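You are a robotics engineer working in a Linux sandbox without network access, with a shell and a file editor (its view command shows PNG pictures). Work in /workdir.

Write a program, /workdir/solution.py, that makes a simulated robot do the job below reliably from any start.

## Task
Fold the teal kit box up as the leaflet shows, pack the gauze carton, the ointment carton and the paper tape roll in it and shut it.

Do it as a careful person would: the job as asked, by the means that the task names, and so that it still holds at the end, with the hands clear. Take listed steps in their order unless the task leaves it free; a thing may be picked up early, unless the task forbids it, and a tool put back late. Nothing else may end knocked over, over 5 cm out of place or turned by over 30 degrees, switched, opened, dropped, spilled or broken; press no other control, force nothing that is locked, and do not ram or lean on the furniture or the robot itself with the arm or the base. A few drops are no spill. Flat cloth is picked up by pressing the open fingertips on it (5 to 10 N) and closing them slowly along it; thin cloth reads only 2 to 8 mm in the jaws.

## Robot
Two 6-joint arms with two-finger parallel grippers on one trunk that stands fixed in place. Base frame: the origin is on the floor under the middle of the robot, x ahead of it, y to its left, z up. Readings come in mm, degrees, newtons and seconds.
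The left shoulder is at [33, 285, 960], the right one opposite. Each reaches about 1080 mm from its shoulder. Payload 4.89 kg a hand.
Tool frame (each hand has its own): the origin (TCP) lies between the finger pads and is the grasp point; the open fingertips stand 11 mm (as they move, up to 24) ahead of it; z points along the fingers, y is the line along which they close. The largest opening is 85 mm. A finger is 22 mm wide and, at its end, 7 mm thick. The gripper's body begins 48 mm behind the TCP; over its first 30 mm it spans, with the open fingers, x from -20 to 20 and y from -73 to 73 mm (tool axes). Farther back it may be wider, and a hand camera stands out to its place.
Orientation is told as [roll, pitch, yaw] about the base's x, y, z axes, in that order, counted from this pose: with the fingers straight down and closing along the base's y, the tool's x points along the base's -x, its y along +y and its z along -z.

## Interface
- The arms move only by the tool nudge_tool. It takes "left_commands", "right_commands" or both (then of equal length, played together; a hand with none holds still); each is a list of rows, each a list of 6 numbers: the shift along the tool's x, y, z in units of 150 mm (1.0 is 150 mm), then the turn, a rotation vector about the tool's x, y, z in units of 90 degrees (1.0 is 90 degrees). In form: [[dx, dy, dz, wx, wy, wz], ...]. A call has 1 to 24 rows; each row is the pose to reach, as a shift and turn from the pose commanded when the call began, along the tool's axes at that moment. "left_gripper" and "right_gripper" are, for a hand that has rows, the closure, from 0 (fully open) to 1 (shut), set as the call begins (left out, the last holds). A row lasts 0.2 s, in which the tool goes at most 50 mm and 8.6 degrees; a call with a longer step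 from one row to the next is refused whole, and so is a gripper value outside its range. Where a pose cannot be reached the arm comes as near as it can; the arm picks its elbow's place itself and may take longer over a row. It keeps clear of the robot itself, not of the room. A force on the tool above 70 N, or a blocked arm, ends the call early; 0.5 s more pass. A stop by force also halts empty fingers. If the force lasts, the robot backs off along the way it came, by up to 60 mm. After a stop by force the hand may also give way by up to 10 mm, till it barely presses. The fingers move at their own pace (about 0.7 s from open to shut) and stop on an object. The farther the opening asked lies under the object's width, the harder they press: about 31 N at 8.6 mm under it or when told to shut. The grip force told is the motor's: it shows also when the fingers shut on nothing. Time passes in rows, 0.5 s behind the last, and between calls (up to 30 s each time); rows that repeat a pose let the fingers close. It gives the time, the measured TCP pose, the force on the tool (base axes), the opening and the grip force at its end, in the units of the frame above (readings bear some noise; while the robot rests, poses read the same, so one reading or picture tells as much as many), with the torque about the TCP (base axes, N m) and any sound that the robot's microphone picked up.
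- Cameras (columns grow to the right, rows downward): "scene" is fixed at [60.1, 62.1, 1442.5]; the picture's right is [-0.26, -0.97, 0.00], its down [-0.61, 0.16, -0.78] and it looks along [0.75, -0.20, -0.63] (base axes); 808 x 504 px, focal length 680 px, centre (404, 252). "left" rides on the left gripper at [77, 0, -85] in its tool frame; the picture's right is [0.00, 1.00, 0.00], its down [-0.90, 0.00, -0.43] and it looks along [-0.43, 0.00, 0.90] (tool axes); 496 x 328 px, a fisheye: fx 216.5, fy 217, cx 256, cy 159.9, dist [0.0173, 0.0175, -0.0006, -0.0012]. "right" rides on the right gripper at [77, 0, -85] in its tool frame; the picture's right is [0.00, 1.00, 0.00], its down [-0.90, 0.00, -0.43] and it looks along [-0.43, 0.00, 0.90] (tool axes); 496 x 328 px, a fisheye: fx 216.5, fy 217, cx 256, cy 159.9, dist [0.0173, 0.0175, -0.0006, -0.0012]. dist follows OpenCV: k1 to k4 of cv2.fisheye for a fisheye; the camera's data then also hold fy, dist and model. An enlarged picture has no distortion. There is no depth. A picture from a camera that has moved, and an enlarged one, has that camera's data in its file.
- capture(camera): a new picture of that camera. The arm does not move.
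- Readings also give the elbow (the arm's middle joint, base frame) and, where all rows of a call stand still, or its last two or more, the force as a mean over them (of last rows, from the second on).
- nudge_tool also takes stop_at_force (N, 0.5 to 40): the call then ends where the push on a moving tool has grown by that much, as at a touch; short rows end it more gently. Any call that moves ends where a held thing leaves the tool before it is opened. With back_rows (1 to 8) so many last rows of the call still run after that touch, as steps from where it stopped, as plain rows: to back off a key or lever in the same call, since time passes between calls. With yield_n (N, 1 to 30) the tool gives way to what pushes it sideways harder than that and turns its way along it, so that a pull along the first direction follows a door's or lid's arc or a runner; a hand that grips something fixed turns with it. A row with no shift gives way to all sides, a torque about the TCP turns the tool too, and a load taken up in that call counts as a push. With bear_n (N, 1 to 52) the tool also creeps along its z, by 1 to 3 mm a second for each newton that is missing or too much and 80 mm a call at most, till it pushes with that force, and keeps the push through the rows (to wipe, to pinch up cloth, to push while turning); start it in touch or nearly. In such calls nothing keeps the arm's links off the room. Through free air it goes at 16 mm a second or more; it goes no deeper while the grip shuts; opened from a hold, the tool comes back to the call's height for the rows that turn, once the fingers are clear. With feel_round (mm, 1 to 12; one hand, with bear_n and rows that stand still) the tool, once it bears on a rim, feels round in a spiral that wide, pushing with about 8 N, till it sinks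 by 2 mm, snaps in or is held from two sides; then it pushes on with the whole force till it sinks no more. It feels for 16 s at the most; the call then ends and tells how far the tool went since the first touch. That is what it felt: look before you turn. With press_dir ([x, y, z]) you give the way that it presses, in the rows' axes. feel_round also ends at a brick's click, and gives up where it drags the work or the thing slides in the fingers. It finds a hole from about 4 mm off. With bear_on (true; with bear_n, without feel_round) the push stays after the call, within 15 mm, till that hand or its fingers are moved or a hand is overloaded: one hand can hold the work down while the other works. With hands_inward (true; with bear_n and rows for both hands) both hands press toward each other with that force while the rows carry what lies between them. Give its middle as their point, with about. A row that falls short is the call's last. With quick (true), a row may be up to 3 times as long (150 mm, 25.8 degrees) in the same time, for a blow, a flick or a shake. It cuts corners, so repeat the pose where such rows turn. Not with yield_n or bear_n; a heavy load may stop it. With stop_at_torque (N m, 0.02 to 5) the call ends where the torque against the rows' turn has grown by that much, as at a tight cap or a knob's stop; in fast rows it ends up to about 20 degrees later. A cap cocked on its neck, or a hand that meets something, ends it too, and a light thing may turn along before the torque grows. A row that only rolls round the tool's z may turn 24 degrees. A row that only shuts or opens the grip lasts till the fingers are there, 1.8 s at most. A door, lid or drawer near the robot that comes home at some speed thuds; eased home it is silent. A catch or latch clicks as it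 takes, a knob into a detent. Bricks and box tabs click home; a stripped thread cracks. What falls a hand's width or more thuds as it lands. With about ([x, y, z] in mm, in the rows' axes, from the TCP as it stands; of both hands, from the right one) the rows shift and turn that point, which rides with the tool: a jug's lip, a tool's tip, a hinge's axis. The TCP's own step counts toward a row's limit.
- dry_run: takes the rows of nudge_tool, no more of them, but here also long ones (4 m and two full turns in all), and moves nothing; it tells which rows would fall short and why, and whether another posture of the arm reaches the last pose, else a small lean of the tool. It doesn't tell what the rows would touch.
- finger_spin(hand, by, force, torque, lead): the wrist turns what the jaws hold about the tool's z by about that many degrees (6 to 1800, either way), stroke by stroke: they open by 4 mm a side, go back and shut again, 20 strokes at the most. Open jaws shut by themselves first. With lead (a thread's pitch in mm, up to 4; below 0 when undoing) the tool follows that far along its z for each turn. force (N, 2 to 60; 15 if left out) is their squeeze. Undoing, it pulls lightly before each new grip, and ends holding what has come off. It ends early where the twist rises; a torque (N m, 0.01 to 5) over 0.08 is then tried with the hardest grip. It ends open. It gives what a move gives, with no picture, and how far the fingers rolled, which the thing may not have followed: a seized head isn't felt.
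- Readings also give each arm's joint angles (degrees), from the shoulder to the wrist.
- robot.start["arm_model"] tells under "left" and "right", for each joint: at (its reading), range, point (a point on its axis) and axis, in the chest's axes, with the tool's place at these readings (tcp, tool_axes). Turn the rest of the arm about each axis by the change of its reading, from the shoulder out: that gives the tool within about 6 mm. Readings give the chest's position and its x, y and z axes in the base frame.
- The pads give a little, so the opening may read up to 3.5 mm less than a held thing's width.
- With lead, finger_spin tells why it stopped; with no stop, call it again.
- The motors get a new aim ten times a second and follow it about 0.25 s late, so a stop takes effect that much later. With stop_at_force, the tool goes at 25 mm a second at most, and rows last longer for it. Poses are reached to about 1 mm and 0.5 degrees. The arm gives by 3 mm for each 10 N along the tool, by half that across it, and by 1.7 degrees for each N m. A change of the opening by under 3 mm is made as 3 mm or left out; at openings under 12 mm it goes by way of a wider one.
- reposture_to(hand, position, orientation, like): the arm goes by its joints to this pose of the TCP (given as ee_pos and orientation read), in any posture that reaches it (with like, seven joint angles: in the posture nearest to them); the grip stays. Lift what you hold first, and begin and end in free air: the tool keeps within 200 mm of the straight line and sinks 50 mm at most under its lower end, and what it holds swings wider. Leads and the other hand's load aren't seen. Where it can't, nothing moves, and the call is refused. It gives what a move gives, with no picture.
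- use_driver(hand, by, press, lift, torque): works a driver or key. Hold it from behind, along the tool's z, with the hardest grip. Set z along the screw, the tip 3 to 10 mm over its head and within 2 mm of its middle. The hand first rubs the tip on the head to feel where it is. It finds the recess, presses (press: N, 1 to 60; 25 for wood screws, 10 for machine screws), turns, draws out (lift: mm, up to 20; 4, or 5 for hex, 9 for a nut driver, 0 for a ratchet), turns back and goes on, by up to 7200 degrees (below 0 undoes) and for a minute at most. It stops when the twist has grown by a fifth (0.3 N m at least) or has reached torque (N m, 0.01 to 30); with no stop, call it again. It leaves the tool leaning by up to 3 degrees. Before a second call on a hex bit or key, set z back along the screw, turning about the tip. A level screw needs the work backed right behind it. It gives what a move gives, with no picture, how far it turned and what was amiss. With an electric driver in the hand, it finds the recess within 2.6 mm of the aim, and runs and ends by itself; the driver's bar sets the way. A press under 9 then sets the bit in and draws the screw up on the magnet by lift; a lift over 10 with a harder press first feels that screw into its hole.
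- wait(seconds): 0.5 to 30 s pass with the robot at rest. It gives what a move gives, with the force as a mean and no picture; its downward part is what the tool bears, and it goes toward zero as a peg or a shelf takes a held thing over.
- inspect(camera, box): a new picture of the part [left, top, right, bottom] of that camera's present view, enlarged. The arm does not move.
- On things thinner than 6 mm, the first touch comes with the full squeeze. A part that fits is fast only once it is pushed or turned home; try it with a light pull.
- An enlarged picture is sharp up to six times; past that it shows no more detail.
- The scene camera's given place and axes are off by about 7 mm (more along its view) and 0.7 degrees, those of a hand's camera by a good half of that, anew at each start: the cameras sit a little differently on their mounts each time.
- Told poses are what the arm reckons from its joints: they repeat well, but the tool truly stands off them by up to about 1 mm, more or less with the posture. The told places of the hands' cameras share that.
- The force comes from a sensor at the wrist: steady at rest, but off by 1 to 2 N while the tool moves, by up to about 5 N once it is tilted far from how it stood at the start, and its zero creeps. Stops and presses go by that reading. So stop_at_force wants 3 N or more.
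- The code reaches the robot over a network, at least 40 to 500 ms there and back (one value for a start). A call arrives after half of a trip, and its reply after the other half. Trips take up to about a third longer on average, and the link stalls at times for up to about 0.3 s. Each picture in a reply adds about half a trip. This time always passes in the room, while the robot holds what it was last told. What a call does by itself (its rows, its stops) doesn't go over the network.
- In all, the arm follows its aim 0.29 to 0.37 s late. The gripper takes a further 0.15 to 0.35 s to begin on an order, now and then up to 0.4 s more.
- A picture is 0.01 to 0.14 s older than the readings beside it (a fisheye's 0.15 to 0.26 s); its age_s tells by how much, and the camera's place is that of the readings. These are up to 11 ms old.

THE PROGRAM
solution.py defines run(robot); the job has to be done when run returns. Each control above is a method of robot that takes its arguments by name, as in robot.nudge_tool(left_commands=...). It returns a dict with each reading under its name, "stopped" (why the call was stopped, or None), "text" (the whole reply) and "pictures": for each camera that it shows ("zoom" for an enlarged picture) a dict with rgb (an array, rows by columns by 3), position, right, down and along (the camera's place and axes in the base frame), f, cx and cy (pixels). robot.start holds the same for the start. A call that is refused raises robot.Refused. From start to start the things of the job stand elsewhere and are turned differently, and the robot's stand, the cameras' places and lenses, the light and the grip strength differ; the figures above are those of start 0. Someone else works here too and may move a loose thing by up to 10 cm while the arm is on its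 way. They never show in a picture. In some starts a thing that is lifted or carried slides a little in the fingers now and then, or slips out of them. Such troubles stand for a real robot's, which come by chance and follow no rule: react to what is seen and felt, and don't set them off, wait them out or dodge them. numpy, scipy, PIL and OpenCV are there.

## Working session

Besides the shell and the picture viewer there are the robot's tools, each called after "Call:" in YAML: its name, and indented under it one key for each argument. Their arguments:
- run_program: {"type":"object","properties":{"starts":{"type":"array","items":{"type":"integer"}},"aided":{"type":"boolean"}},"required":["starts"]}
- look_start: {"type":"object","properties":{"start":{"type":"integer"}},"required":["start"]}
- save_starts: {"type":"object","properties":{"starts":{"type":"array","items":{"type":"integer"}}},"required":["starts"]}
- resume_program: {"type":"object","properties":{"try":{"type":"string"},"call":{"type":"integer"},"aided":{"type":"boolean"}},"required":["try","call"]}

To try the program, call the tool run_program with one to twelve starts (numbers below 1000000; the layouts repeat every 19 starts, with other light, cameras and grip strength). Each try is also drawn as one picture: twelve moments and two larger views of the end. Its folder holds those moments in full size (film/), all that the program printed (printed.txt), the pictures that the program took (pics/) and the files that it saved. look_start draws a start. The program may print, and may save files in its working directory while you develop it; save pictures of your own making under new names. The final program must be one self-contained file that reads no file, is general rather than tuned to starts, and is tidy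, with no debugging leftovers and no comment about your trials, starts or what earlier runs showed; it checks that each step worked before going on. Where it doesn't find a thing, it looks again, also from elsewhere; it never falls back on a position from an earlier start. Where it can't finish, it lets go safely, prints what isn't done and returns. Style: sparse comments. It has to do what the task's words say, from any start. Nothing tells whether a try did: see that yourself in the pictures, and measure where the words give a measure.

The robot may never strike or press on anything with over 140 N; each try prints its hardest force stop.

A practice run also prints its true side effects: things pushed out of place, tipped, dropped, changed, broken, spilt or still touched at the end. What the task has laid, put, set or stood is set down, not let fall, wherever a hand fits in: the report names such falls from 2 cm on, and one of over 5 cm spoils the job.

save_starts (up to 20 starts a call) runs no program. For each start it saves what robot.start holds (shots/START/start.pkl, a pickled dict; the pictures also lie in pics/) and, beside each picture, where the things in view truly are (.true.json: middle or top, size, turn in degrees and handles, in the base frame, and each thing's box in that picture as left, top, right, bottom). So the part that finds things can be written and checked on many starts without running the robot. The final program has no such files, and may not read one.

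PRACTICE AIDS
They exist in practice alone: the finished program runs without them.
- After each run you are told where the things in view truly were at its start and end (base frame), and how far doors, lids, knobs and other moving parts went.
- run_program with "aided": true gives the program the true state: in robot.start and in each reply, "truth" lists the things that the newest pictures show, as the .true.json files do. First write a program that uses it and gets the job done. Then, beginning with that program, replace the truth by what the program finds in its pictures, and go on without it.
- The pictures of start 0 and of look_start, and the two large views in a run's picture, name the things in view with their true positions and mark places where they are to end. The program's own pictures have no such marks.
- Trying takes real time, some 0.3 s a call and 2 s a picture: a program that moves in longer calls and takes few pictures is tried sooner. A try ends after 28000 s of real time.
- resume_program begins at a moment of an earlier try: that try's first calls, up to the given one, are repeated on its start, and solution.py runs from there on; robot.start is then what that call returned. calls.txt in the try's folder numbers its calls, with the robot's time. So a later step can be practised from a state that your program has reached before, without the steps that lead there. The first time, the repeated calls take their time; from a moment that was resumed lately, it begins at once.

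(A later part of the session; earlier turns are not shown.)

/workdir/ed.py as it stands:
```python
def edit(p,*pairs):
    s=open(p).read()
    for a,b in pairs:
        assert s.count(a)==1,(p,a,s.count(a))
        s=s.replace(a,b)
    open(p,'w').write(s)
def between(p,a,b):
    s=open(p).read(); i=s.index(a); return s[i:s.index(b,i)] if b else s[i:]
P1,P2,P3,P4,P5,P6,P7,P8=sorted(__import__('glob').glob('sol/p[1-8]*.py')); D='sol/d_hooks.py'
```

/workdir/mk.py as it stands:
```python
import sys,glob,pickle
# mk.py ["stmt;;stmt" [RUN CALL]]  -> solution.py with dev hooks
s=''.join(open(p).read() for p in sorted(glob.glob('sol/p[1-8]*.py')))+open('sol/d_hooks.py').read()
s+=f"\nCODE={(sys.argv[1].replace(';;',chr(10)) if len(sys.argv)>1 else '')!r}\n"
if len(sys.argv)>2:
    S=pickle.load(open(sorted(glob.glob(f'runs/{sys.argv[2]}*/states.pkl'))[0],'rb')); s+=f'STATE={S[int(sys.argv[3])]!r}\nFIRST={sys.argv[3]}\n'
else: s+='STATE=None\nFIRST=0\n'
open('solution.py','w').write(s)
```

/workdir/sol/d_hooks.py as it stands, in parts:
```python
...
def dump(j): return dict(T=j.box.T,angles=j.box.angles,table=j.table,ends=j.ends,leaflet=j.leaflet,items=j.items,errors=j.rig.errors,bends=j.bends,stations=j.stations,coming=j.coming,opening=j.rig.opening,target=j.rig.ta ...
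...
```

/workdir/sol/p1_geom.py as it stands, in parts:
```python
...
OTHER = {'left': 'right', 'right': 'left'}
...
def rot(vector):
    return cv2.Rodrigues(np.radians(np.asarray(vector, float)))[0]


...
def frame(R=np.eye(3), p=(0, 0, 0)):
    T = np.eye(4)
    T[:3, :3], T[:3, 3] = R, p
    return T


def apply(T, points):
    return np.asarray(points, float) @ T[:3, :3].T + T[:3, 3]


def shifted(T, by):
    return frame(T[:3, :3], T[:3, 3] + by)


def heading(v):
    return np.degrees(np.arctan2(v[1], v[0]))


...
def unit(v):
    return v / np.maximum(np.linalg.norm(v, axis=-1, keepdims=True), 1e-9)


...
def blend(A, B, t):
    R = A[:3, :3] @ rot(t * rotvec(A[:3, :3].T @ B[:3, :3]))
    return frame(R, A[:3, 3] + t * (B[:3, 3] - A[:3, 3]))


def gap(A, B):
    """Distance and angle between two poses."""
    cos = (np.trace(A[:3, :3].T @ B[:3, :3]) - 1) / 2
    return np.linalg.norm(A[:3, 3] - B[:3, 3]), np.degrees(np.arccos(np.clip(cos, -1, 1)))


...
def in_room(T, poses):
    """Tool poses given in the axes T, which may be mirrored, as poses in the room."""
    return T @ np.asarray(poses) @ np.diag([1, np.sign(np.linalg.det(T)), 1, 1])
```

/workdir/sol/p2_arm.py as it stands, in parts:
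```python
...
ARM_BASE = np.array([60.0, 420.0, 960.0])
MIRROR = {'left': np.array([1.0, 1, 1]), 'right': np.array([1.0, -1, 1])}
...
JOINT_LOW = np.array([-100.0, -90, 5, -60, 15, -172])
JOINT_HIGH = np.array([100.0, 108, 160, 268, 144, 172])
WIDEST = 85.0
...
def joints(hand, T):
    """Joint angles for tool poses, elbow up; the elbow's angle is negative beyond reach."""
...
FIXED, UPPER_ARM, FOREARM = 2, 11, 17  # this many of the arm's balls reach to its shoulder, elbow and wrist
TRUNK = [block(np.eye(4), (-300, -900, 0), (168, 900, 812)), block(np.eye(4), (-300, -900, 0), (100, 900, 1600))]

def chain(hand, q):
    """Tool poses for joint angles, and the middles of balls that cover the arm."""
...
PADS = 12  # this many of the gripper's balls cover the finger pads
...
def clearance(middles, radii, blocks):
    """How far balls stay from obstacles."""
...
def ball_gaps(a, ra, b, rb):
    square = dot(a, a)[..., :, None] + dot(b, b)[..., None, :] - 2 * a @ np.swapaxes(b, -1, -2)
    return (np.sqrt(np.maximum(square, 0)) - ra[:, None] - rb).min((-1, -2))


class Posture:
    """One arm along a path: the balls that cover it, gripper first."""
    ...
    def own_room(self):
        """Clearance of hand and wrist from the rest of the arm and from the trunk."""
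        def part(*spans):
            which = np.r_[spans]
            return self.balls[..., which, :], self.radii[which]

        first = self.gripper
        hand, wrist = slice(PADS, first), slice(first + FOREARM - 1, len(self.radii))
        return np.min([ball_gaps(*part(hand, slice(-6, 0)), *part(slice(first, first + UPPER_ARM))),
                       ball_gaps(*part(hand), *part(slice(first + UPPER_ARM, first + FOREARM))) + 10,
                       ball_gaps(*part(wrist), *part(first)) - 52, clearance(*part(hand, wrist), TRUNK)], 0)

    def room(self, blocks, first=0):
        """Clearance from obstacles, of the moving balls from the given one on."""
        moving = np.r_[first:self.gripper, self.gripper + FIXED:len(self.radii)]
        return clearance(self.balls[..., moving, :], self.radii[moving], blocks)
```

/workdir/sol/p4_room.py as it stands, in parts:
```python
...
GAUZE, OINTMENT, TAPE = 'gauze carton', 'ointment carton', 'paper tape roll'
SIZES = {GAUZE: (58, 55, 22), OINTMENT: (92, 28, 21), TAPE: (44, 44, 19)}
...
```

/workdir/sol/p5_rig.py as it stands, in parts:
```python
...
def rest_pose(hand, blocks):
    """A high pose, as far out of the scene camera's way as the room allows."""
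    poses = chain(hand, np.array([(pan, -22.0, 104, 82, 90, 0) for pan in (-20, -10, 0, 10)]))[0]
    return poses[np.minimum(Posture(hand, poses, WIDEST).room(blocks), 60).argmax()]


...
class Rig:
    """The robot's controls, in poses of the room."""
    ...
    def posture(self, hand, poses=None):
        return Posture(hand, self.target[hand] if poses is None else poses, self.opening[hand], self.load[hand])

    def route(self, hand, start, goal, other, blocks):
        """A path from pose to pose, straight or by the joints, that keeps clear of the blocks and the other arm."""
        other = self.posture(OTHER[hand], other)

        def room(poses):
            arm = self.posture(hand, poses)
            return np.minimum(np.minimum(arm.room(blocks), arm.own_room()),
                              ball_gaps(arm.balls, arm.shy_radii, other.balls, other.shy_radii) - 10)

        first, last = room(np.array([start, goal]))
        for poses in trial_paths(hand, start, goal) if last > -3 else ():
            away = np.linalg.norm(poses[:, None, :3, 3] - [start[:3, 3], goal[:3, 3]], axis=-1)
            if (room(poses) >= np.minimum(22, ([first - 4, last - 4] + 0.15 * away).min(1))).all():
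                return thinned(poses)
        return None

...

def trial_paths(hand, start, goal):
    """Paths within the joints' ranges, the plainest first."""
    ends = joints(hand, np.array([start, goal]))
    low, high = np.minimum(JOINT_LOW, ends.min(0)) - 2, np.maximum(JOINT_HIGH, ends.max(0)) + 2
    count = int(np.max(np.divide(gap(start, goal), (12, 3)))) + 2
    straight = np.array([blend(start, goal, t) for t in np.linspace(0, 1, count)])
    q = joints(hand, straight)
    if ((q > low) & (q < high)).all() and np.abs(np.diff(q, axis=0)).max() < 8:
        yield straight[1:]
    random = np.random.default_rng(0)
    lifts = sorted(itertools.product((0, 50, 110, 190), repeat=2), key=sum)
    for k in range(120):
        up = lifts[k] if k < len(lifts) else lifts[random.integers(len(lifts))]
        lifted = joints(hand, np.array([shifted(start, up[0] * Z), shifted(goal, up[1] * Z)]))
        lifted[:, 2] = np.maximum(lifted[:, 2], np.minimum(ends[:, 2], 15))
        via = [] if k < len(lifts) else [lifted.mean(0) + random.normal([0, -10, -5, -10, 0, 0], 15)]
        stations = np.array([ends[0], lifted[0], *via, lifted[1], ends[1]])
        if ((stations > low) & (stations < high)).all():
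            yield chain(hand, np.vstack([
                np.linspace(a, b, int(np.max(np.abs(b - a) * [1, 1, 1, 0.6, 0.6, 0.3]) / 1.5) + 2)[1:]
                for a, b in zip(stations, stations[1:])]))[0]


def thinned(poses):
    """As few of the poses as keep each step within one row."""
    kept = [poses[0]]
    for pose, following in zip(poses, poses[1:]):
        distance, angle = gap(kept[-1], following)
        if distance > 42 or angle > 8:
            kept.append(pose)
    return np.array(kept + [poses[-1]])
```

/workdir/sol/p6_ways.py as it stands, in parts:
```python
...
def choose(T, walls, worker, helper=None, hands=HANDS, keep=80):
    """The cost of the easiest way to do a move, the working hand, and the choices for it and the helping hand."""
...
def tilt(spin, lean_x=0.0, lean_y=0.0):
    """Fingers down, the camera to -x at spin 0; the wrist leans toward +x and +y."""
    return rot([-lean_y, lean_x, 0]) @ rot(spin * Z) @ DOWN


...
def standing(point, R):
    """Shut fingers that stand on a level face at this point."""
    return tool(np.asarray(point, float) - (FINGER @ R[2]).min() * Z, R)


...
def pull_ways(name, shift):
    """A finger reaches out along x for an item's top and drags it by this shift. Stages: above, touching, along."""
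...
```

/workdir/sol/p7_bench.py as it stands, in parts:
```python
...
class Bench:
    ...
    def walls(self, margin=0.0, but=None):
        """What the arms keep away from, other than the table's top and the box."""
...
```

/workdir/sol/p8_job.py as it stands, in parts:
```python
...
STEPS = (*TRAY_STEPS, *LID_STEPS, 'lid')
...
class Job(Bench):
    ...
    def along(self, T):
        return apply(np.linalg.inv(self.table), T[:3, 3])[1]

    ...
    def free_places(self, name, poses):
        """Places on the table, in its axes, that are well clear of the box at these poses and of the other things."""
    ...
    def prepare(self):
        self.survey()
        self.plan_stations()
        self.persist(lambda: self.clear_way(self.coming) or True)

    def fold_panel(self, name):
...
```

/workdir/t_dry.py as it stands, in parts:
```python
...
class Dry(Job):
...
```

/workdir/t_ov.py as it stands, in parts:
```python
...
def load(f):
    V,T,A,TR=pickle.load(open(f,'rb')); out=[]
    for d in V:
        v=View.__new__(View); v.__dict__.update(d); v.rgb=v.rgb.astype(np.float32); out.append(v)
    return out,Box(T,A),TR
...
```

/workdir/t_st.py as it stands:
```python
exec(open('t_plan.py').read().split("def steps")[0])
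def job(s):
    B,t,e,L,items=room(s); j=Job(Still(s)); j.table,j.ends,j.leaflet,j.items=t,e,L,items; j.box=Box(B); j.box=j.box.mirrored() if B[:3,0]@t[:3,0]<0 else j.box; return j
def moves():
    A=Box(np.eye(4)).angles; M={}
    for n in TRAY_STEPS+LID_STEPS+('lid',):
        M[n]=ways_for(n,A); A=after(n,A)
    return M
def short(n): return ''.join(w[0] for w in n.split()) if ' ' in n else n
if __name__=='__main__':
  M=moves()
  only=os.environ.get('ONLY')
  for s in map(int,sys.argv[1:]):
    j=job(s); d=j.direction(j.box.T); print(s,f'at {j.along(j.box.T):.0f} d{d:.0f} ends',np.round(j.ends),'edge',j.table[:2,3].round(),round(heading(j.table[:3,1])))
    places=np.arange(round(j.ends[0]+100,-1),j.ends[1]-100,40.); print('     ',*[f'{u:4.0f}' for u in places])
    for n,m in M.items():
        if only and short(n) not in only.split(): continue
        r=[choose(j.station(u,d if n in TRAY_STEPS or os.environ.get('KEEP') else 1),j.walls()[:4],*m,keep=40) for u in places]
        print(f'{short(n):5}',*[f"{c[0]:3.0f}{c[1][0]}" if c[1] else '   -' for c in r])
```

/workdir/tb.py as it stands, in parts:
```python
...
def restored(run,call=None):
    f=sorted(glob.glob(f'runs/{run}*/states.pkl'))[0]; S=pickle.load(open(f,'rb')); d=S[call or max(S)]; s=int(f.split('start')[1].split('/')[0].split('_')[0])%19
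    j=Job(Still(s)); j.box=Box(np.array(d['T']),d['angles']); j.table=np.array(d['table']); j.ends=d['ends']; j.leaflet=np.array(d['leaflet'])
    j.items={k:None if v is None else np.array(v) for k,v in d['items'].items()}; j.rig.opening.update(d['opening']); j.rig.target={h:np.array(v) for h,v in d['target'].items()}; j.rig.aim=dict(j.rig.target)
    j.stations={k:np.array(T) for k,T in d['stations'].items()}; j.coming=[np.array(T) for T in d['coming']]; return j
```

```bash
cd /workdir && grep -n "def pull_ways" -A25 sol/p6_ways.py; grep -n "^class Grasp" -A75 sol/p6_ways.py
```

```text
370:def pull_ways(name, shift):
371-    """A finger reaches out along x for an item's top and drags it by this shift. Stages: above, touching, along."""
372-    _, width, height = SIZES[name]
373-
374-    def make(spin, lean_x, lean_y):
375-        pose = standing((12 - width / 2, 0, height), tilt(spin, lean_x, lean_y))
376-        return [shifted(pose, 70 * Z - 50 * X)], [pose], [shifted(pose, shift)]
377-
378-    choices = [(spin, x, y, np.hypot(x, y) / 20) for spin in SPINS for x in range(0, -61, -15) for y in (-15, 0, 15)]
379-    return Ways(make, choices, [block(np.eye(4), (-600, -600, -30), (600, 600, 0))])
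380-
381-
382-class Grasp:
383-    """How an item is held: across its width or its length, the fingers leaning about the line they close along."""
384-
385-    def __init__(self, name, turn, lean):
386-        length, width, self.height = SIZES[name]
387-        self.name, self.turn, self.lean = name, turn, lean
388-        self.width = length if turn else width
389-        lead = tip_lead(self.width)
390-        sin, cos = np.sin(np.radians(abs(lean))), np.cos(np.radians(lean))
391-        self.tool = tool((0, 0, 3 + 7 * cos + 11 * sin), tilt(0, lean), (0, 0, lead - 7))
392-        balls = item_balls(name)
393-        self.load = np.c_[apply(np.linalg.inv(frame(rot(turn * Z)) @ self.tool), balls[:, :3]), balls[:, 3]]
394-
395-    def ways(self, places, blocks, opening, load=()):
382:class Grasp:
383-    """How an item is held: across its width or its length, the fingers leaning about the line they close along."""
384-
385-    def __init__(self, name, turn, lean):
386-        length, width, self.height = SIZES[name]
387-        self.name, self.turn, self.lean = name, turn, lean
388-        self.width = length if turn else width
389-        lead = tip_lead(self.width)
390-        sin, cos = np.sin(np.radians(abs(lean))), np.cos(np.radians(lean))
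391-        self.tool = tool((0, 0, 3 + 7 * cos + 11 * sin), tilt(0, lean), (0, 0, lead - 7))
392-        balls = item_balls(name)
393-        self.load = np.c_[apply(np.linalg.inv(frame(rot(turn * Z)) @ self.tool), balls[:, :3]), balls[:, 3]]
394-
395-    def ways(self, places, blocks, opening, load=()):
396-        """To the item at one of the places (x, y, z, yaw, cost), in the item's own axes.
397-        Stages: a pose that has it in view, down, up."""
398-        def make(x, y, z, yaw):
399-            pose = frame(rot((yaw + self.turn) * Z), (x, y, z)) @ self.tool
400-            above = shifted(pose, (75 - z) * Z)
401-            return ([above if len(load) else shifted(pose, 35 * Z - 70 * pose[:3, 2])],
402-                    [shifted(pose, 40 * Z), shifted(pose, 20 * Z), pose], [above])
403-
404-        return Ways(make, places, blocks, opening=opening, load=load)
405-
406-    def taking(self, blocks):
407-        """The jaws turn a carton that lies askew between them, which takes room."""
408-        def cost(yaw):
409-            balls = item_balls(self.name)
410-            cramped = clearance(apply(frame(rot(yaw * Z)), balls[:, :3]), balls[:, 3], blocks) < 3
411-            return 0 if self.name == TAPE or yaw == 0 else abs(yaw) / 3 * (1 + 2 * cramped)
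412-
413-        askew = {GAUZE: (0, -12, 12), OINTMENT: (0, -15, 15, -30, 30, -42, 42), TAPE: range(0, 180, 20)}[self.name]
414-        places = [(0, 0, 0, yaw + half, cost(yaw)) for yaw in askew for half in (0, 180)]
415-        return self.ways(places, blocks, WIDEST if self.name != TAPE else 75.0)
416-
417-    def putting(self, places, blocks):
418-        return self.ways(places, blocks, self.width + 8, self.load)
419-
420-
421-def grasps(name):
422-    return [Grasp(name, turn, lean) for lean in (0, -15, 15, -30, 30, -42, 42, -52, 52)
423-            for turn in ((0, 90) if name == GAUZE else (0,))]
```

```bash
cd /workdir && python - <<'EOF'
from ed import *
edit(P6,('''    """A finger reaches out along x for an item's top and drags it by this shift. Stages: above, touching, along."""
    _, width, height = SIZES[name]

    def make(spin, lean_x, lean_y):
        pose = standing((12 - width / 2, 0, height), tilt(spin, lean_x, lean_y))
        return [shifted(pose, 70 * Z - 50 * X)], [pose], [shifted(pose, shift)]

    choices = [(spin, x, y, np.hypot(x, y) / 20) for spin in SPINS for x in range(0, -61, -15) for y in (-15, 0, 15)]
''','''    """A finger reaches out along x for an item's top and drags it by this shift; the farther it gets, the less
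    the item tips. Stages: above, touching, along."""
    _, width, height = SIZES[name]

    def make(share, spin, lean_x, lean_y):
        pose = standing((share * width, 0, height), tilt(spin, lean_x, lean_y))
        return [shifted(pose, 70 * Z - 50 * X)], [pose], [shifted(pose, shift)]

    choices = [(share, spin, x, y, np.hypot(x, y) / 20 + 100 * (0.3 - share) ** 2) for share in (0.3, 0.15, 0, -0.15, -0.3)
               for spin in SPINS for x in (0, -15, -30, -45, -60, -70) for y in (-15, 0, 15)]
'''))
EOF
cat > t_x.py <<'EOF'
exec(open('tb.py').read())
for run,call,name in (('059_start42',436,GAUZE),):
  j=restored(run,call); P0=j.items[name]
  for extra in (0,20,40,60):
    j.items[name]=shifted(P0,extra*X)
    place=j.items[name][:3,3]; way = apply(j.table, j.free_places(name, [j.box.T])[0][:3]) - place
    way = unit(way * [1, 1, 0]) * np.clip(np.linalg.norm(way), 40, 110)
    T = frame(rot(heading(place - ARM_BASE * [1, np.sign(place[1]), 1]) * Z), place)
    ways = pull_ways(name, way @ T[:3, :3]); c=choose(T, j.walls(but=name), ways); print(place,way,c, c[1] and joints(c[1],in_room(T,ways.make(*c[2])[1])))
EOF
OMP_NUM_THREADS=1 python t_x.py; grep -h -A1 "draw_near" runs/05[0-8]*/log.txt | cut -c1-100 | head
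```

```text
[1110.3 -217.9  739.6] [-97.6 -50.8   0. ] (np.float64(5.925808665136408), 'right', (0.15, 300, -60, -15), None) [[ -2.   91.   20.3 170.3  66.5  60.6]]
[1130.3 -217.9  739.6] [-98.9 -48.1   0. ] (np.float64(15.854250756784742), 'right', (0, 120, -60, 0), None) [[   1.7   93.1   14.6  167.4   82.2 -124.5]]
[1150.3 -217.9  739.6] [-100.1  -45.7    0. ] (np.float64(44.82627113771332), 'right', (-0.3, 120, -60, 0), None) [[   1.6   94.9   10.6  165.2   82.3 -124.5]]
[1170.3 -217.9  739.6] [-101.   -43.5    0. ] (1000.0, None, None, None) None
#508 draw_near gauze carton
 518 gauze box -84,466,-57 err [1.2 0.5] 0 z751
--
#391 draw_near gauze carton
 400 gauze box -51,91,-89 err [ 0.6 -0.3] -1 z754
```

```bash
cd /workdir && python mk.py "j.put_in(GAUZE)" 059_start42 436; cat /tmp/dryA.txt /tmp/dryB.txt
```

```text
(no output)
```

Call:
resume_program:
  try: "059_start42"
  call: 436
  aided: true

```text
start 42: the program ran to its end; ended at 1111 s after 42 calls; force stops 0; side effects: none; picture: runs/061_start42/film.png
truly, at the start (base frame, mm): teal kit box middle [702.0, -165.0, 741.0], turned -154.0 degrees; gauze carton middle [1035.0, -276.0, 751.0], turned -159.0 degrees; teal kit box inside top [703.0, -167.0, 743.0], turned -154.0 degrees; ointment carton middle [947.0, -488.0, 750.0], turned -118.0 degrees; paper tape roll middle [535.0, 17.0, 749.0], turned -116.0 degrees; teal kit box inner wall middle [635.0, -28.0, 741.0], turned to -0.0 degrees (shut 90.0, open 0.0); teal kit box wall top middle [647.0, -52.0, 741.0], turned to -0.0 degrees (shut 90.0, open 0.0); teal kit box front wall middle [659.0, -77.0, 741.0], turned to -0.0 degrees (shut 90.0, open 0.0); teal kit box left front ear middle [762.0, -25.0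, 741.0], turned to -0.0 degrees (shut 90.0, open 0.0); teal kit box right front ear middle [554.0, -126.0, 741.0], turned to -0.0 degrees (shut 90.0, open 0.0); teal kit box right back ear middle [641.0, -304.0, 741.0], turned to 0.0 degrees (shut 90.0, open 0.0); teal kit box left side middle [806.0, -115.0, 741.0], turned to 0.0 degrees (shut 90.0, open 0.0); teal kit box right lid wing middle [693.0, -386.0, 741.0], turned to 0.0 degrees (shut 90.0, open 0.0); leaflet middle [961.0, 16.0, 873.0], turned -45.0 degrees; teal kit box right side middle [598.0, -216.0, 741.0], turned to 0.0 degrees (shut 90.0, open 0.0); teal kit box back wall middle [745.0, -254.0, 741.0], turned to -0.0 degrees (shut 90.0, open 0.0)
truly, at the end (base frame, mm): teal kit box middle [502.0, -95.0, 741.0], turned -135.0 degrees; gauze carton middle [508.0, -60.0, 754.0], turned -45.0 degrees; teal kit box inside top [503.0, -96.0, 743.0], turned -135.0 degrees; ointment carton middle [947.0, -488.0, 750.0], turned -118.0 degrees; paper tape roll middle [634.0, 165.0, 749.0], turned 109.0 degrees; teal kit box wall top middle [451.0, -45.0, 790.0], turned to 82.2 degrees (shut 90.0, open 0.0); teal kit box inner wall middle [454.0, -47.0, 767.0], turned to 96.9 degrees (shut 90.0, open 0.0); teal kit box front wall middle [449.0, -42.0, 766.0], turned to 89.5 degrees (shut 90.0, open 0.0); teal kit box left side middle [566.0, -29.0, 766.0], turned to 88.8 degrees (shut 90.0, open 0.0); teal kit box left back ear middle [597.0, -97.0, 766.0], turned to 91.5 degrees (shut 90.0, open 0.0); teal kit box right side middle [438.0, -160.0, 766.0], turned to 89.8 degrees (shut 90.0, open 0.0); teal kit box right back ear middle [506.0, -189.0, 766.0], turned to 92.4 degrees (shut 90.0, open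 0.0); teal kit box back wall middle [572.0, -164.0, 744.0], turned to 5.7 degrees (shut 90.0, open 0.0); teal kit box left lid wing middle [698.0, -170.0, 771.0], turned to 99.4 degrees (shut 90.0, open 0.0); teal kit box lid middle [638.0, -229.0, 753.0], turned to -0.3 degrees (shut 90.0, open 0.0); teal kit box right lid wing middle [579.0, -290.0, 771.0], turned to 95.4 degrees (shut 90.0, open 0.0)
truly, parts that move: teal kit box inner wall turns from 90 (shut) to 0 (open) degrees: -0 at the start, -0 to 109.1 on the way, 96.9 at the end; teal kit box wall top turns from 90 (shut) to 0 (open) degrees: -0 at the start, -0 to 97 on the way, 82.2 at the end; teal kit box front wall turns from 90 (shut) to 0 (open) degrees: -0 at the start, -0 to 90.7 on the way, 89.5 at the end; teal kit box left front ear turns from 90 (shut) to 0 (open) degrees: -0 at the start, -17.7 to 152.6 on the way, 89.6 at the end; teal kit box right front ear turns from 90 (shut) to 0 (open) degrees: -0 at the start, -41 to 154.6 on the way, 89.6 at the end; teal kit box right back ear turns from 90 (shut) to 0 (open) degrees: 0 at the start, -41 to 155.3 on the way, 92.4 at the end; teal kit box left side turns from 90 (shut) to 0 (open) degrees: 0 at the start, 0 to 142.4 on the way, 88.8 at the end; teal kit box right lid wing turns from 90 (shut) to 0 (open) degrees: 0 at the start, -0.3 to 159.5 on the way, 95.4 at the end
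```

```bash
cd /workdir && cut -c1-150 runs/061_start42/log.txt; cat /tmp/dryA.txt /tmp/dryB.txt; grep -n "see" runs/059_start43/log.txt | cut -c1-150 | sed -n 1,40p
```

```text
#439 shift_item gauze carton
#439 draw_near gauze carton
 449 gauze box -237,489,63 err [ 0.2 -1.7] -1 z751
   plan r turn 90 lean -15 [0, 0, 0, 180] [-30, -20, 3, 180]
 454 gauze box -238,489,64 err [ 0.7 -1.7] 0 z751
   holds 462 51.5 54.1 9.7
 467 see -43,-232,0.1 err [-0.3 -0.7] 0.3 0.95/416 sd0.2
   holds 468 51.5 54.1 9.1
 475 see -42,-232,0.3 err [-0.6 -1.1] 0.4 0.95/425 sd0.2
 478 gauze box -30,-21,-0 err [-0.3 -0.2] 0 z754
# 478 end {'front': 90, 'top': 82, 'inner': 97, 'back': 6, 'lid': 0, 'flap': 61, 'ns': 90, 'nfe': 90, 'nbe': 92, 'nw': 95, 'fs': 89, 'ffe': 90, 'fbe':
7 calls 305 rows 3359 cpu 74 [42, 42, 42, 42, 42, -90, -90] prep:views8 moved o moved p
9 calls 294 rows 3269 cpu 74 [-87, -87, -87, 45, 23, -241, -241] prep:views8; front:TROUBLE the arms cannot reach that approach/plan/plan; O:{'wall': 7}
16 calls 115 rows 1440 cpu 148 [-48, -48, -48, 18, 18, -290, -290] prep:views7; top FAILED no free way for the left and right hand ['TROUBLE no free way for the left and right hand fold/approach/travel', 'TROUBLE no free way for the left and right hand drag/approach/travel']
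5 calls 303 rows 3353 cpu 78 [-89, -89, -89, 87, 87, -89, -89] prep:views8 moved g
0 calls 257 rows 2859 cpu 76 [-107, -107, -107, -107, -107, -107, -107] prep:views8
1 calls 296 rows 3251 cpu 64 [64, 64, 64, 64, 64, -90, -90] prep:views8 moved g; fs:{'wall': 6}; O:{'wall': 9}
2 calls 45 rows 446 cpu 163 [-77, -143, -143, -143, -143, -143, -143] prep:views7 moved p; fs FAILED no free way for the right and left hand ['TROUBLE no free way for the right and left hand drag/approach/travel', 'TROUBLE no free way for the right and left hand drag/approach/travel']
3 calls 293 rows 3368 cpu 64 [-77, -77, -77, -77, -77, -275, -275] prep:views8
4 calls 279 rows 3037 cpu 71 [-38, -38, -38, -38, -38, -192, -192] prep:views8 moved p; fs:{'wall': 6}
6 calls 269 rows 2936 cpu 97 [-129, -129, -129, -129, -129, -129, -129] prep:views7 moved p; fw:{'wall': 2}
8 calls 281 rows 3211 cpu 76 [-175, -175, -175, -175, -175, -175, -175] prep:views8 moved g; fw:{'leaf': 6}
10 calls 258 rows 2892 cpu 79 [-126, -126, -126, -126, -126, -126, -126] prep:views8
11 calls 273 rows 3044 cpu 74 [-24, -24, -24, -24, -24, -156, -156] prep:views8
12 calls 275 rows 3131 cpu 101 [-113, -113, -113, -113, -113, -333, -333] prep:views7; fw:{'wall': 6}
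13 calls 265 rows 2934 cpu 72 [-61, -61, -61, -61, -61, -215, -215] prep:views8; fs:{'wall': 10}
14 calls 263 rows 2810 cpu 96 [-106, -106, -106, -106, -106, -106, -106] prep:views7 moved p; fw:{'wall': 3}
15 calls 260 rows 2882 cpu 76 [-74, -74, -74, -74, -74, -74, -74] prep:views8; front:{'own': 2}
17 calls 275 rows 3004 cpu 71 [-52, -52, -52, -52, -52, -250, -250] prep:views8; fs:{'wall': 5}
18 calls 306 rows 3454 cpu 78 [-136, -136, -136, -136, -136, -312, -114] prep:views8 moved p; fw:{'wall': 3}
14: 58 see -189,-44,-10.0 err [-0.4  0.3] 0.1 0.94/428 sd0.2
18: 68 see -188,-43,-9.9 err [-0.2 -0.8] 0.2 0.71/504 sd0.2
19: 75 see -101,-67,-5.3 err [ 0.  -1.2] -0.2 0.72/457 sd0.2
22: 80 see -101,-67,-5.3 err [-0.1 -1.2] -0.2 0.73/523 sd0.2
23: 88 see -50,-84,-0.8 err [ 0.3 -1.1] 0.3 0.76/481 sd0.2
26: 93 see -50,-84,-0.8 err [ 0.3 -1.1] 0.3 0.77/506 sd0.2
27: 101 see -48,-84,-0.5 err [ 0.3 -1. ] -0.4 0.78/499 sd0.2
30: 107 see -48,-85,-0.4 err [ 0.1 -0.1] -0.3 0.73/607 sd0.2
32: 120 see -46,-84,-0.5 err [0.  0.5] 0.6 0.75/636 sd0.2 fs=90(89) ffe=-23(-22) fbe=-22(-22)
35: 126 see -46,-84,-0.4 err [0.2 0.7] 0.7 0.75/564 sd0.2
36: 140 see -48,-83,-0.2 err [0.2 0.2] -0.1 0.74/568 sd0.2 ns=88(90) nfe=-24(-25) nbe=-26(-24)
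39: 145 see -47,-83,-0.4 err [-0.4 -0.4] -0.2 0.71/574 sd0.2
40: 159 see -46,-82,0.2 err [-1.  -0.7] 0.3 0.73/487 sd0.2 ffe=92(91)
43: 165 see -47,-81,0.3 err [-0.3 -0.9] 0.4 0.88/417 sd0.3
44: 179 see -47,-81,0.5 err [ 0.2 -0.7] 0.6 0.75/533 sd0.2 nfe=90(93)
47: 185 see -47,-82,0.4 err [-0.  -0.4] 0.5 0.67/568 sd0.2
48: 196 see1 -47,-81,0.5 err [-0.2 -0.7] 0.6 0.73/739 sd0.2
49: 202 see -47,-82,0.5 err [-0.  -0.3] 0.6 0.67/566 sd0.2
50: 213 see1 -47,-81,0.4 err [-0.3 -0.8] 0.5 0.73/746 sd0.2
51: 231 see -47,-81,0.5 err [-0.5  0.1] -0.4 0.66/531 sd0.2 fbe=93(91)
52: 242 see1 -47,-81,0.5 err [-0.9 -0.1] -0.4 0.73/757 sd0.2 fbe=94(91)
55: 248 see -47,-81,0.6 err [-1.1 -0.4] -0.3 0.75/509 sd0.2
56: 263 see -47,-81,0.5 err [-0.2 -0.5] -0.4 0.72/502 sd0.2 nbe=90(92)
59: 268 see -47,-81,0.5 err [0.4 0.2] -0.4 0.68/481 sd0.2
60: 282 see1 -47,-81,0.5 err [-0.5 -0.1] -0.4 0.81/1021 sd0.2
61: 287 see -47,-81,0.5 err [0.3 0.3] -0.4 0.67/485 sd0.2
62: 301 see1 -47,-82,0.5 err [-0.6  0.1] -0.4 0.79/1018 sd0.2
63: 311 see -48,19,0.7 err [-0.3 -0.3] -0.2 0.63/421 sd0.2
64: 327 see1 -47,19,0.7 err [-0.9 -0.7] -0.2 0.76/993 sd0.2
67: 332 see -48,19,0.8 err [-0.2 -0.4] -0.1 0.65/423 sd0.2
68: 346 see1 -47,19,0.7 err [-1.4 -0.6] -0.2 0.75/986 sd0.2
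69: 351 see -48,19,0.7 err [-0.3 -0.2] -0.2 0.65/429 sd0.2
70: 368 see1 -47,19,0.7 err [-0.7 -0.9] -0.2 0.75/1006 sd0.2
71: 378 see -47,92,0.5 err [-0.3 -0.2] 0.6 0.56/431 sd0.3
72: 392 see1 -46,92,0.4 err [-0.9 -0.6] 0.5 0.70/805 sd0.2
76: 397 see -46,93,0.7 err [-0.1 -2. ] 0.8 0.65/558 sd0.3
77: 411 see1 -47,92,0.4 err [-0.9 -0.3] 0.5 0.68/761 sd0.3
78: 416 see -46,94,0.7 err [-0.  -2.2] 0.8 0.65/551 sd0.3
79: 430 see1 -46,92,0.4 err [-0.9 -0.5] 0.5 0.67/754 sd0.3
80: 443 see -47,95,0.3 err [ 0.5 -1.5] 0.5 0.61/510 sd0.3 front=41(42)
```

```bash
cd /workdir && cat t_why.py | head -30; cat > t_x.py <<'EOF'
exec(open('t_dry.py').read().rsplit("if __name__",1)[0])
n=int(sys.argv[1]); j=Dry(n); g=j.rig.robot
def parts(s,hand,P,other,blocks):
    a=s.posture(hand,P); o=s.posture(OTHER[hand],other); f=a.gripper
    def part(*sp):
        w=np.r_[sp]; return a.balls[...,w,:],a.radii[w]
    H,W=slice(PADS,f),slice(f+FOREARM-1,len(a.radii))
    G=np.linalg.norm(a.balls[:,None]-o.balls,axis=-1)-a.shy_radii[:,None]-o.shy_radii; i,k=np.unravel_index(G.argmin(),G.shape)
    return dict(q=joints(hand,P).round(),room=a.room(blocks).round(),up=ball_gaps(*part(H,slice(-6,0)),*part(slice(f,f+UPPER_ARM))).round(),fore=ball_gaps(*part(H),*part(slice(f+UPPER_ARM,f+FOREARM))).round()+10,base=ball_gaps(*part(W),*part(f)).round()-52,trunk=clearance(*part(H,W),TRUNK).round(),arms=(round(G.min()-10),int(i-f),int(k-o.gripper)))
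tr=Rig.travel
def travel(s,goals,blocks,*a,**k):
    try: return tr(s,goals,blocks,*a,**k)
    except NoWay:
        if len(goals)==2:
            pickle.dump((s.target,goals,blocks,s.opening),open(f'/tmp/noway{n}.pkl','wb'))
            for h in goals:
                print(h,'start',{k:(v.tolist() if hasattr(v,'tolist') else v) for k,v in parts(s,h,s.target[h],s.target[OTHER[h]],blocks).items()})
                print(h,'goal',{k:(v.tolist() if hasattr(v,'tolist') else v) for k,v in parts(s,h,goals[h],goals[OTHER[h]],blocks).items()})
                R=rest_pose(h,blocks); print('  to rest',s.route(h,s.target[h],R,s.target[OTHER[h]],blocks) is not None,'from rest',s.route(h,R,goals[h],rest_pose(OTHER[h],blocks),blocks) is not None)
            sys.exit()
        raise
Rig.travel=travel
j.prepare()
for m in STEPS[:-1]: j.fold_panel(m)
EOF
export OMP_NUM_THREADS=1; python t_x.py 2 > /tmp/x2.txt 2>&1 & OMP_NUM_THREADS=1 python t_x.py 16; wait; cat /tmp/x2.txt
```

```text
exec(open('t_st.py').read().split("if __name__")[0] if False else open('t_st.py').read().rsplit("if __name__",1)[0])
M=moves(); N={short(n):n for n in M}
for a in sys.argv[1:]:
    s,n,*us=a.split(':'); j=job(int(s)); walls=j.walls()[:4]; name=N[n]; d=j.direction(j.box.T) if name in TRAY_STEPS else 1; print(a,'leaflet',apply(np.linalg.inv(j.table),j.leaflet[:3,3]).round())
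    for u in map(float,us):
        T=j.station(u,d); out=[]
        for w in M[name]:
            for h in HANDS:
                c,ch,_,_=w.rated(h,T,walls,300); P=in_room(T,w.paths); q=joints(h,P); sl=np.minimum(q-JOINT_LOW,JOINT_HIGH-q).min(1); k=sl.min(1).argmax(); ok=sl.min(1)>0
                o=f'{h[0]} {len(ch)}/{ok.sum()} '
                if ch: o+=f'{c[0]:.0f}{[round(float(v)) for v in ch[0]]}'
                elif ok.any():
                    arm=Posture(h,P[ok],w.opening); o+=f'own{arm.own_room().min(1).max():.0f} walls{[round(arm.room([b]).min(1).max()) for b in walls]}'
                else: o+=f'q{sl[k].argmin()+1}:{sl[k].min():.0f}'
                out.append(o)
        c=choose(T,walls,*M[name]); print(f'{u:5.0f}',' | '.join(out),'=>',round(c[0]),c[1],*[[round(float(v)) for v in x] for x in c[2:] if x])
left start {'q': [70.0, 76.0, 19.0, 81.0, 141.0, 108.0], 'room': 72.0, 'up': 267.0, 'fore': 36.0, 'base': 647.0, 'trunk': 58.0, 'arms': (11, 18, 1)}
left goal {'q': [46.0, 36.0, 95.0, 151.0, 90.0, -91.0], 'room': 45.0, 'up': 275.0, 'fore': 136.0, 'base': 409.0, 'trunk': 186.0, 'arms': (128, 20, 7)}
  to rest False from rest True
right start {'q': [3.0, 24.0, 108.0, 131.0, 111.0, -40.0], 'room': 66.0, 'up': 263.0, 'fore': 78.0, 'base': 348.0, 'trunk': 356.0, 'arms': (11, 1, 18)}
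right goal {'q': [-15.0, 31.0, 93.0, 97.0, 75.0, -122.0], 'room': 63.0, 'up': 267.0, 'fore': 167.0, 'base': 431.0, 'trunk': 433.0, 'arms': (128, 7, 20)}
  to rest False from rest True
right start {'q': [63.0, 66.0, 32.0, 99.0, 75.0, -87.0], 'room': 67.0, 'up': 267.0, 'fore': 162.0, 'base': 632.0, 'trunk': 109.0, 'arms': (28, 20, -23)}
right goal {'q': [42.0, 58.0, 48.0, 115.0, 78.0, -24.0], 'room': 87.0, 'up': 268.0, 'fore': 156.0, 'base': 596.0, 'trunk': 358.0, 'arms': (48, 20, 8)}
  to rest False from rest True
left start {'q': [-20.0, -22.0, 104.0, 82.0, 90.0, 0.0], 'room': 154.0, 'up': 267.0, 'fore': 144.0, 'base': 408.0, 'trunk': 126.0, 'arms': (28, -23, 20)}
left goal {'q': [-9.0, 57.0, 45.0, 86.0, 76.0, 116.0], 'room': 78.0, 'up': 267.0, 'fore': 149.0, 'base': 611.0, 'trunk': 500.0, 'arms': (48, 8, 20)}
  to rest True from rest True
```

```bash
cd /workdir && cat > t_x.py <<'EOF'
exec(open('tb.py').read())
def parts(hand,P):
    a=Posture(hand,P,0); f=a.gripper
    def part(*sp):
        w=np.r_[sp]; return a.balls[...,w,:],a.radii[w]
    H,W=slice(PADS,f),slice(f+FOREARM-1,len(a.radii))
    return ball_gaps(*part(W),*part(f)).round(),clearance(*part(H,W),TRUNK[:1]).round(),(a.balls[f+16]*MIRROR[hand]).round()
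for q in ([-46.7,51.7,152.6,173.1,26,-124],[-45.5,52.6,153.3,177.1,25,-121.2]): print(parts('right',chain('right',np.array(q))[0]))
rows=pickle.load(open('/tmp/rows.pkl','rb')); O=[]
for R,h,k,why,_ in rows:
    if why and 'body' in why and k>5:
        a,b=parts(h,R[k]),parts(h,R[k-1])
        if a[0]<70: O.append((a[2].tolist(),a[0],b[0],a[1]))
for o in sorted(O,key=lambda o:o[0][1]): print(*o)
EOF
OMP_NUM_THREADS=1 python t_x.py
```

```text
(np.float64(50.0), np.float64(8.0), array([171., 552., 866.]))
(np.float64(45.0), np.float64(8.0), array([169., 546., 866.]))
[243.0, 382.0, 835.0] 63.0 70.0 -16.0
[238.0, 402.0, 819.0] 56.0 63.0 -9.0
[213.0, 409.0, 857.0] 30.0 38.0 -9.0
[206.0, 422.0, 892.0] 31.0 37.0 28.0
[214.0, 425.0, 876.0] 34.0 42.0 16.0
[219.0, 425.0, 850.0] 35.0 44.0 -1.0
[214.0, 437.0, 876.0] 35.0 42.0 23.0
[219.0, 445.0, 864.0] 39.0 43.0 22.0
[211.0, 457.0, 861.0] 33.0 41.0 19.0
[220.0, 466.0, 808.0] 45.0 50.0 6.0
[211.0, 475.0, 817.0] 38.0 47.0 -3.0
[195.0, 476.0, 885.0] 29.0 37.0 32.0
[208.0, 480.0, 848.0] 36.0 43.0 7.0
[199.0, 494.0, 844.0] 34.0 41.0 -1.0
[192.0, 497.0, 879.0] 33.0 40.0 25.0
[197.0, 499.0, 852.0] 35.0 41.0 4.0
[189.0, 499.0, 876.0] 31.0 38.0 21.0
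[202.0, 504.0, 843.0] 41.0 48.0 0.0
[192.0, 505.0, 869.0] 36.0 43.0 16.0
[181.0, 510.0, 882.0] 32.0 40.0 25.0
[168.0, 511.0, 882.0] 24.0 31.0 24.0
[202.0, 522.0, 833.0] 51.0 59.0 -6.0
[202.0, 535.0, 834.0] 59.0 67.0 -5.0
```

```bash
cd /workdir && cat > t_e.py <<'EOF'
from ed import *
edit(P2,("JOINT_HIGH = np.array([100.0, 108,","JOINT_HIGH = np.array([80.0, 108,"),
("(168, 900, 812)","(168, 900, 815)"),
("ball_gaps(*part(wrist), *part(first)) - 52, clearance(*part(hand, wrist), TRUNK)], 0)","2 * (ball_gaps(*part(wrist), *part(first)) - 46), 2 * clearance(*part(hand, wrist), TRUNK)], 0)"))
old=between(P5,"        first, last = room(np.array([start, goal]))","    def travel(")
edit(P5,(old,'''        def free(poses):
            away = np.linalg.norm(poses[:, None, :3, 3] - ends[:, :3, 3], axis=-1)
            return room(poses) >= np.minimum(22, (room_at_ends - 4 + 0.15 * away).min(1))

        ends = np.array([start, goal])
        room_at_ends = room(ends)
        paths = trial_paths(hand, ends, free) if room_at_ends[1] > -3 else ()
        return next((thinned(poses) for poses in paths if free(poses).all()), None)

'''))
old=between(P5,"def trial_paths(","def thinned(")
edit(P5,(old,'''PACE = np.array([1, 1, 1, 0.6, 0.6, 0.3])  # how much each joint's turn moves the arm


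def stroke(*stations):
    """Joint angles in small steps, from the first of these through the others."""
    return np.vstack([np.linspace(a, b, int(np.abs((b - a) * PACE).max() / 1.5) + 2)[1:]
                      for a, b in zip(stations, stations[1:])])


def trial_paths(hand, ends, free):
    """Paths between two poses within the joints' ranges, the plainest first."""
    first, last = joints(hand, ends)
    low, high = np.min([JOINT_LOW, first, last], 0) - 2, np.max([JOINT_HIGH, first, last], 0) + 2
    count = int(np.max(np.divide(gap(*ends), (12, 3)))) + 2
    straight = np.array([blend(*ends, t) for t in np.linspace(0, 1, count)])
    q = joints(hand, straight)
    if ((q > low) & (q < high)).all() and np.abs(np.diff(q, axis=0)).max() < 8:
        yield straight[1:]
    for lifts in sorted(itertools.product((0, 50, 110, 190), repeat=2), key=sum):
        lifted = joints(hand, np.array([shifted(pose, lift * Z) for pose, lift in zip(ends, lifts)]))
        lifted[:, 2] = np.maximum(lifted[:, 2], np.minimum([first[2], last[2]], 15))
        if ((lifted > low) & (lifted < high)).all():
            yield chain(hand, stroke(first, *lifted, last))[0]
    low, high = np.maximum(low, np.minimum(first, last) - 45), np.minimum(high, np.maximum(first, last) + 45)
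    stations = roundabout(first, last, low, high, lambda angles: free(chain(hand, angles)[0]))
    if stations:
        yield chain(hand, stroke(*stations))[0]


def roundabout(first, last, low, high, free):
    """Stations of a way by the joints: free strokes branch out from both ends till they meet."""
    random, trees = np.random.default_rng(0), ([[first]], [[last]])

    def grow(tree, goal):
        branch = min(tree, key=lambda known: np.linalg.norm((known[-1] - goal) * PACE))
        way = stroke(branch[-1], goal)
        count = np.argmin([*free(way), False])
        if count:
            tree.append(branch + [way[count - 1]])
        return count == len(way)

    for k in range(200):
        one, other = trees[k % 2], trees[1 - k % 2]
        grow(one, random.uniform(low, high))
        if grow(other, one[-1][-1]):
            left, stations = trees[0][-1][1:] + trees[1][-1][::-1], [first]
            while left:
                skip = max([0] + [n for n, q in enumerate(left) if free(stroke(stations[-1], q)).all()])
                stations, left = stations + [left[skip]], left[skip + 1:]
            return stations
    return None


'''))
edit(P5,('"""A path from pose to pose, straight or by the joints, that keeps clear of the blocks and the other arm."""','"""A path from pose to pose that keeps clear of the blocks and the other arm."""'))
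EOF
python t_e.py; grep -n "stroke\b" sol/p[1234678]*.py | head; cat > t_x.py <<'EOF'
exec(open('t_dry.py').read().rsplit("if __name__",1)[0])
for n in (2,16):
    j=Dry(n); s=j.rig; s.target,goals,blocks,s.opening=pickle.load(open(f'/tmp/noway{n}.pkl','rb'))
    for h in goals:
        for G in (rest_pose(h,blocks),goals[h]):
            t=time.time(); P=s.route(h,s.target[h],G,s.target[OTHER[h]],blocks); print(n,h,P is not None and len(P),round(time.time()-t,1))
EOF
OMP_NUM_THREADS=1 python t_x.py
```

```text
sol/p6_ways.py:133:        return [raised(pose, 115)], [pose], [stroke @ pose for stroke in strokes]
2 right 43 0.3
2 right 18 0.2
2 left 2 0.0
2 left False 0.0
16 left False 2.1
16 left 43 0.7
16 right False 0.0
16 right False 0.0
```

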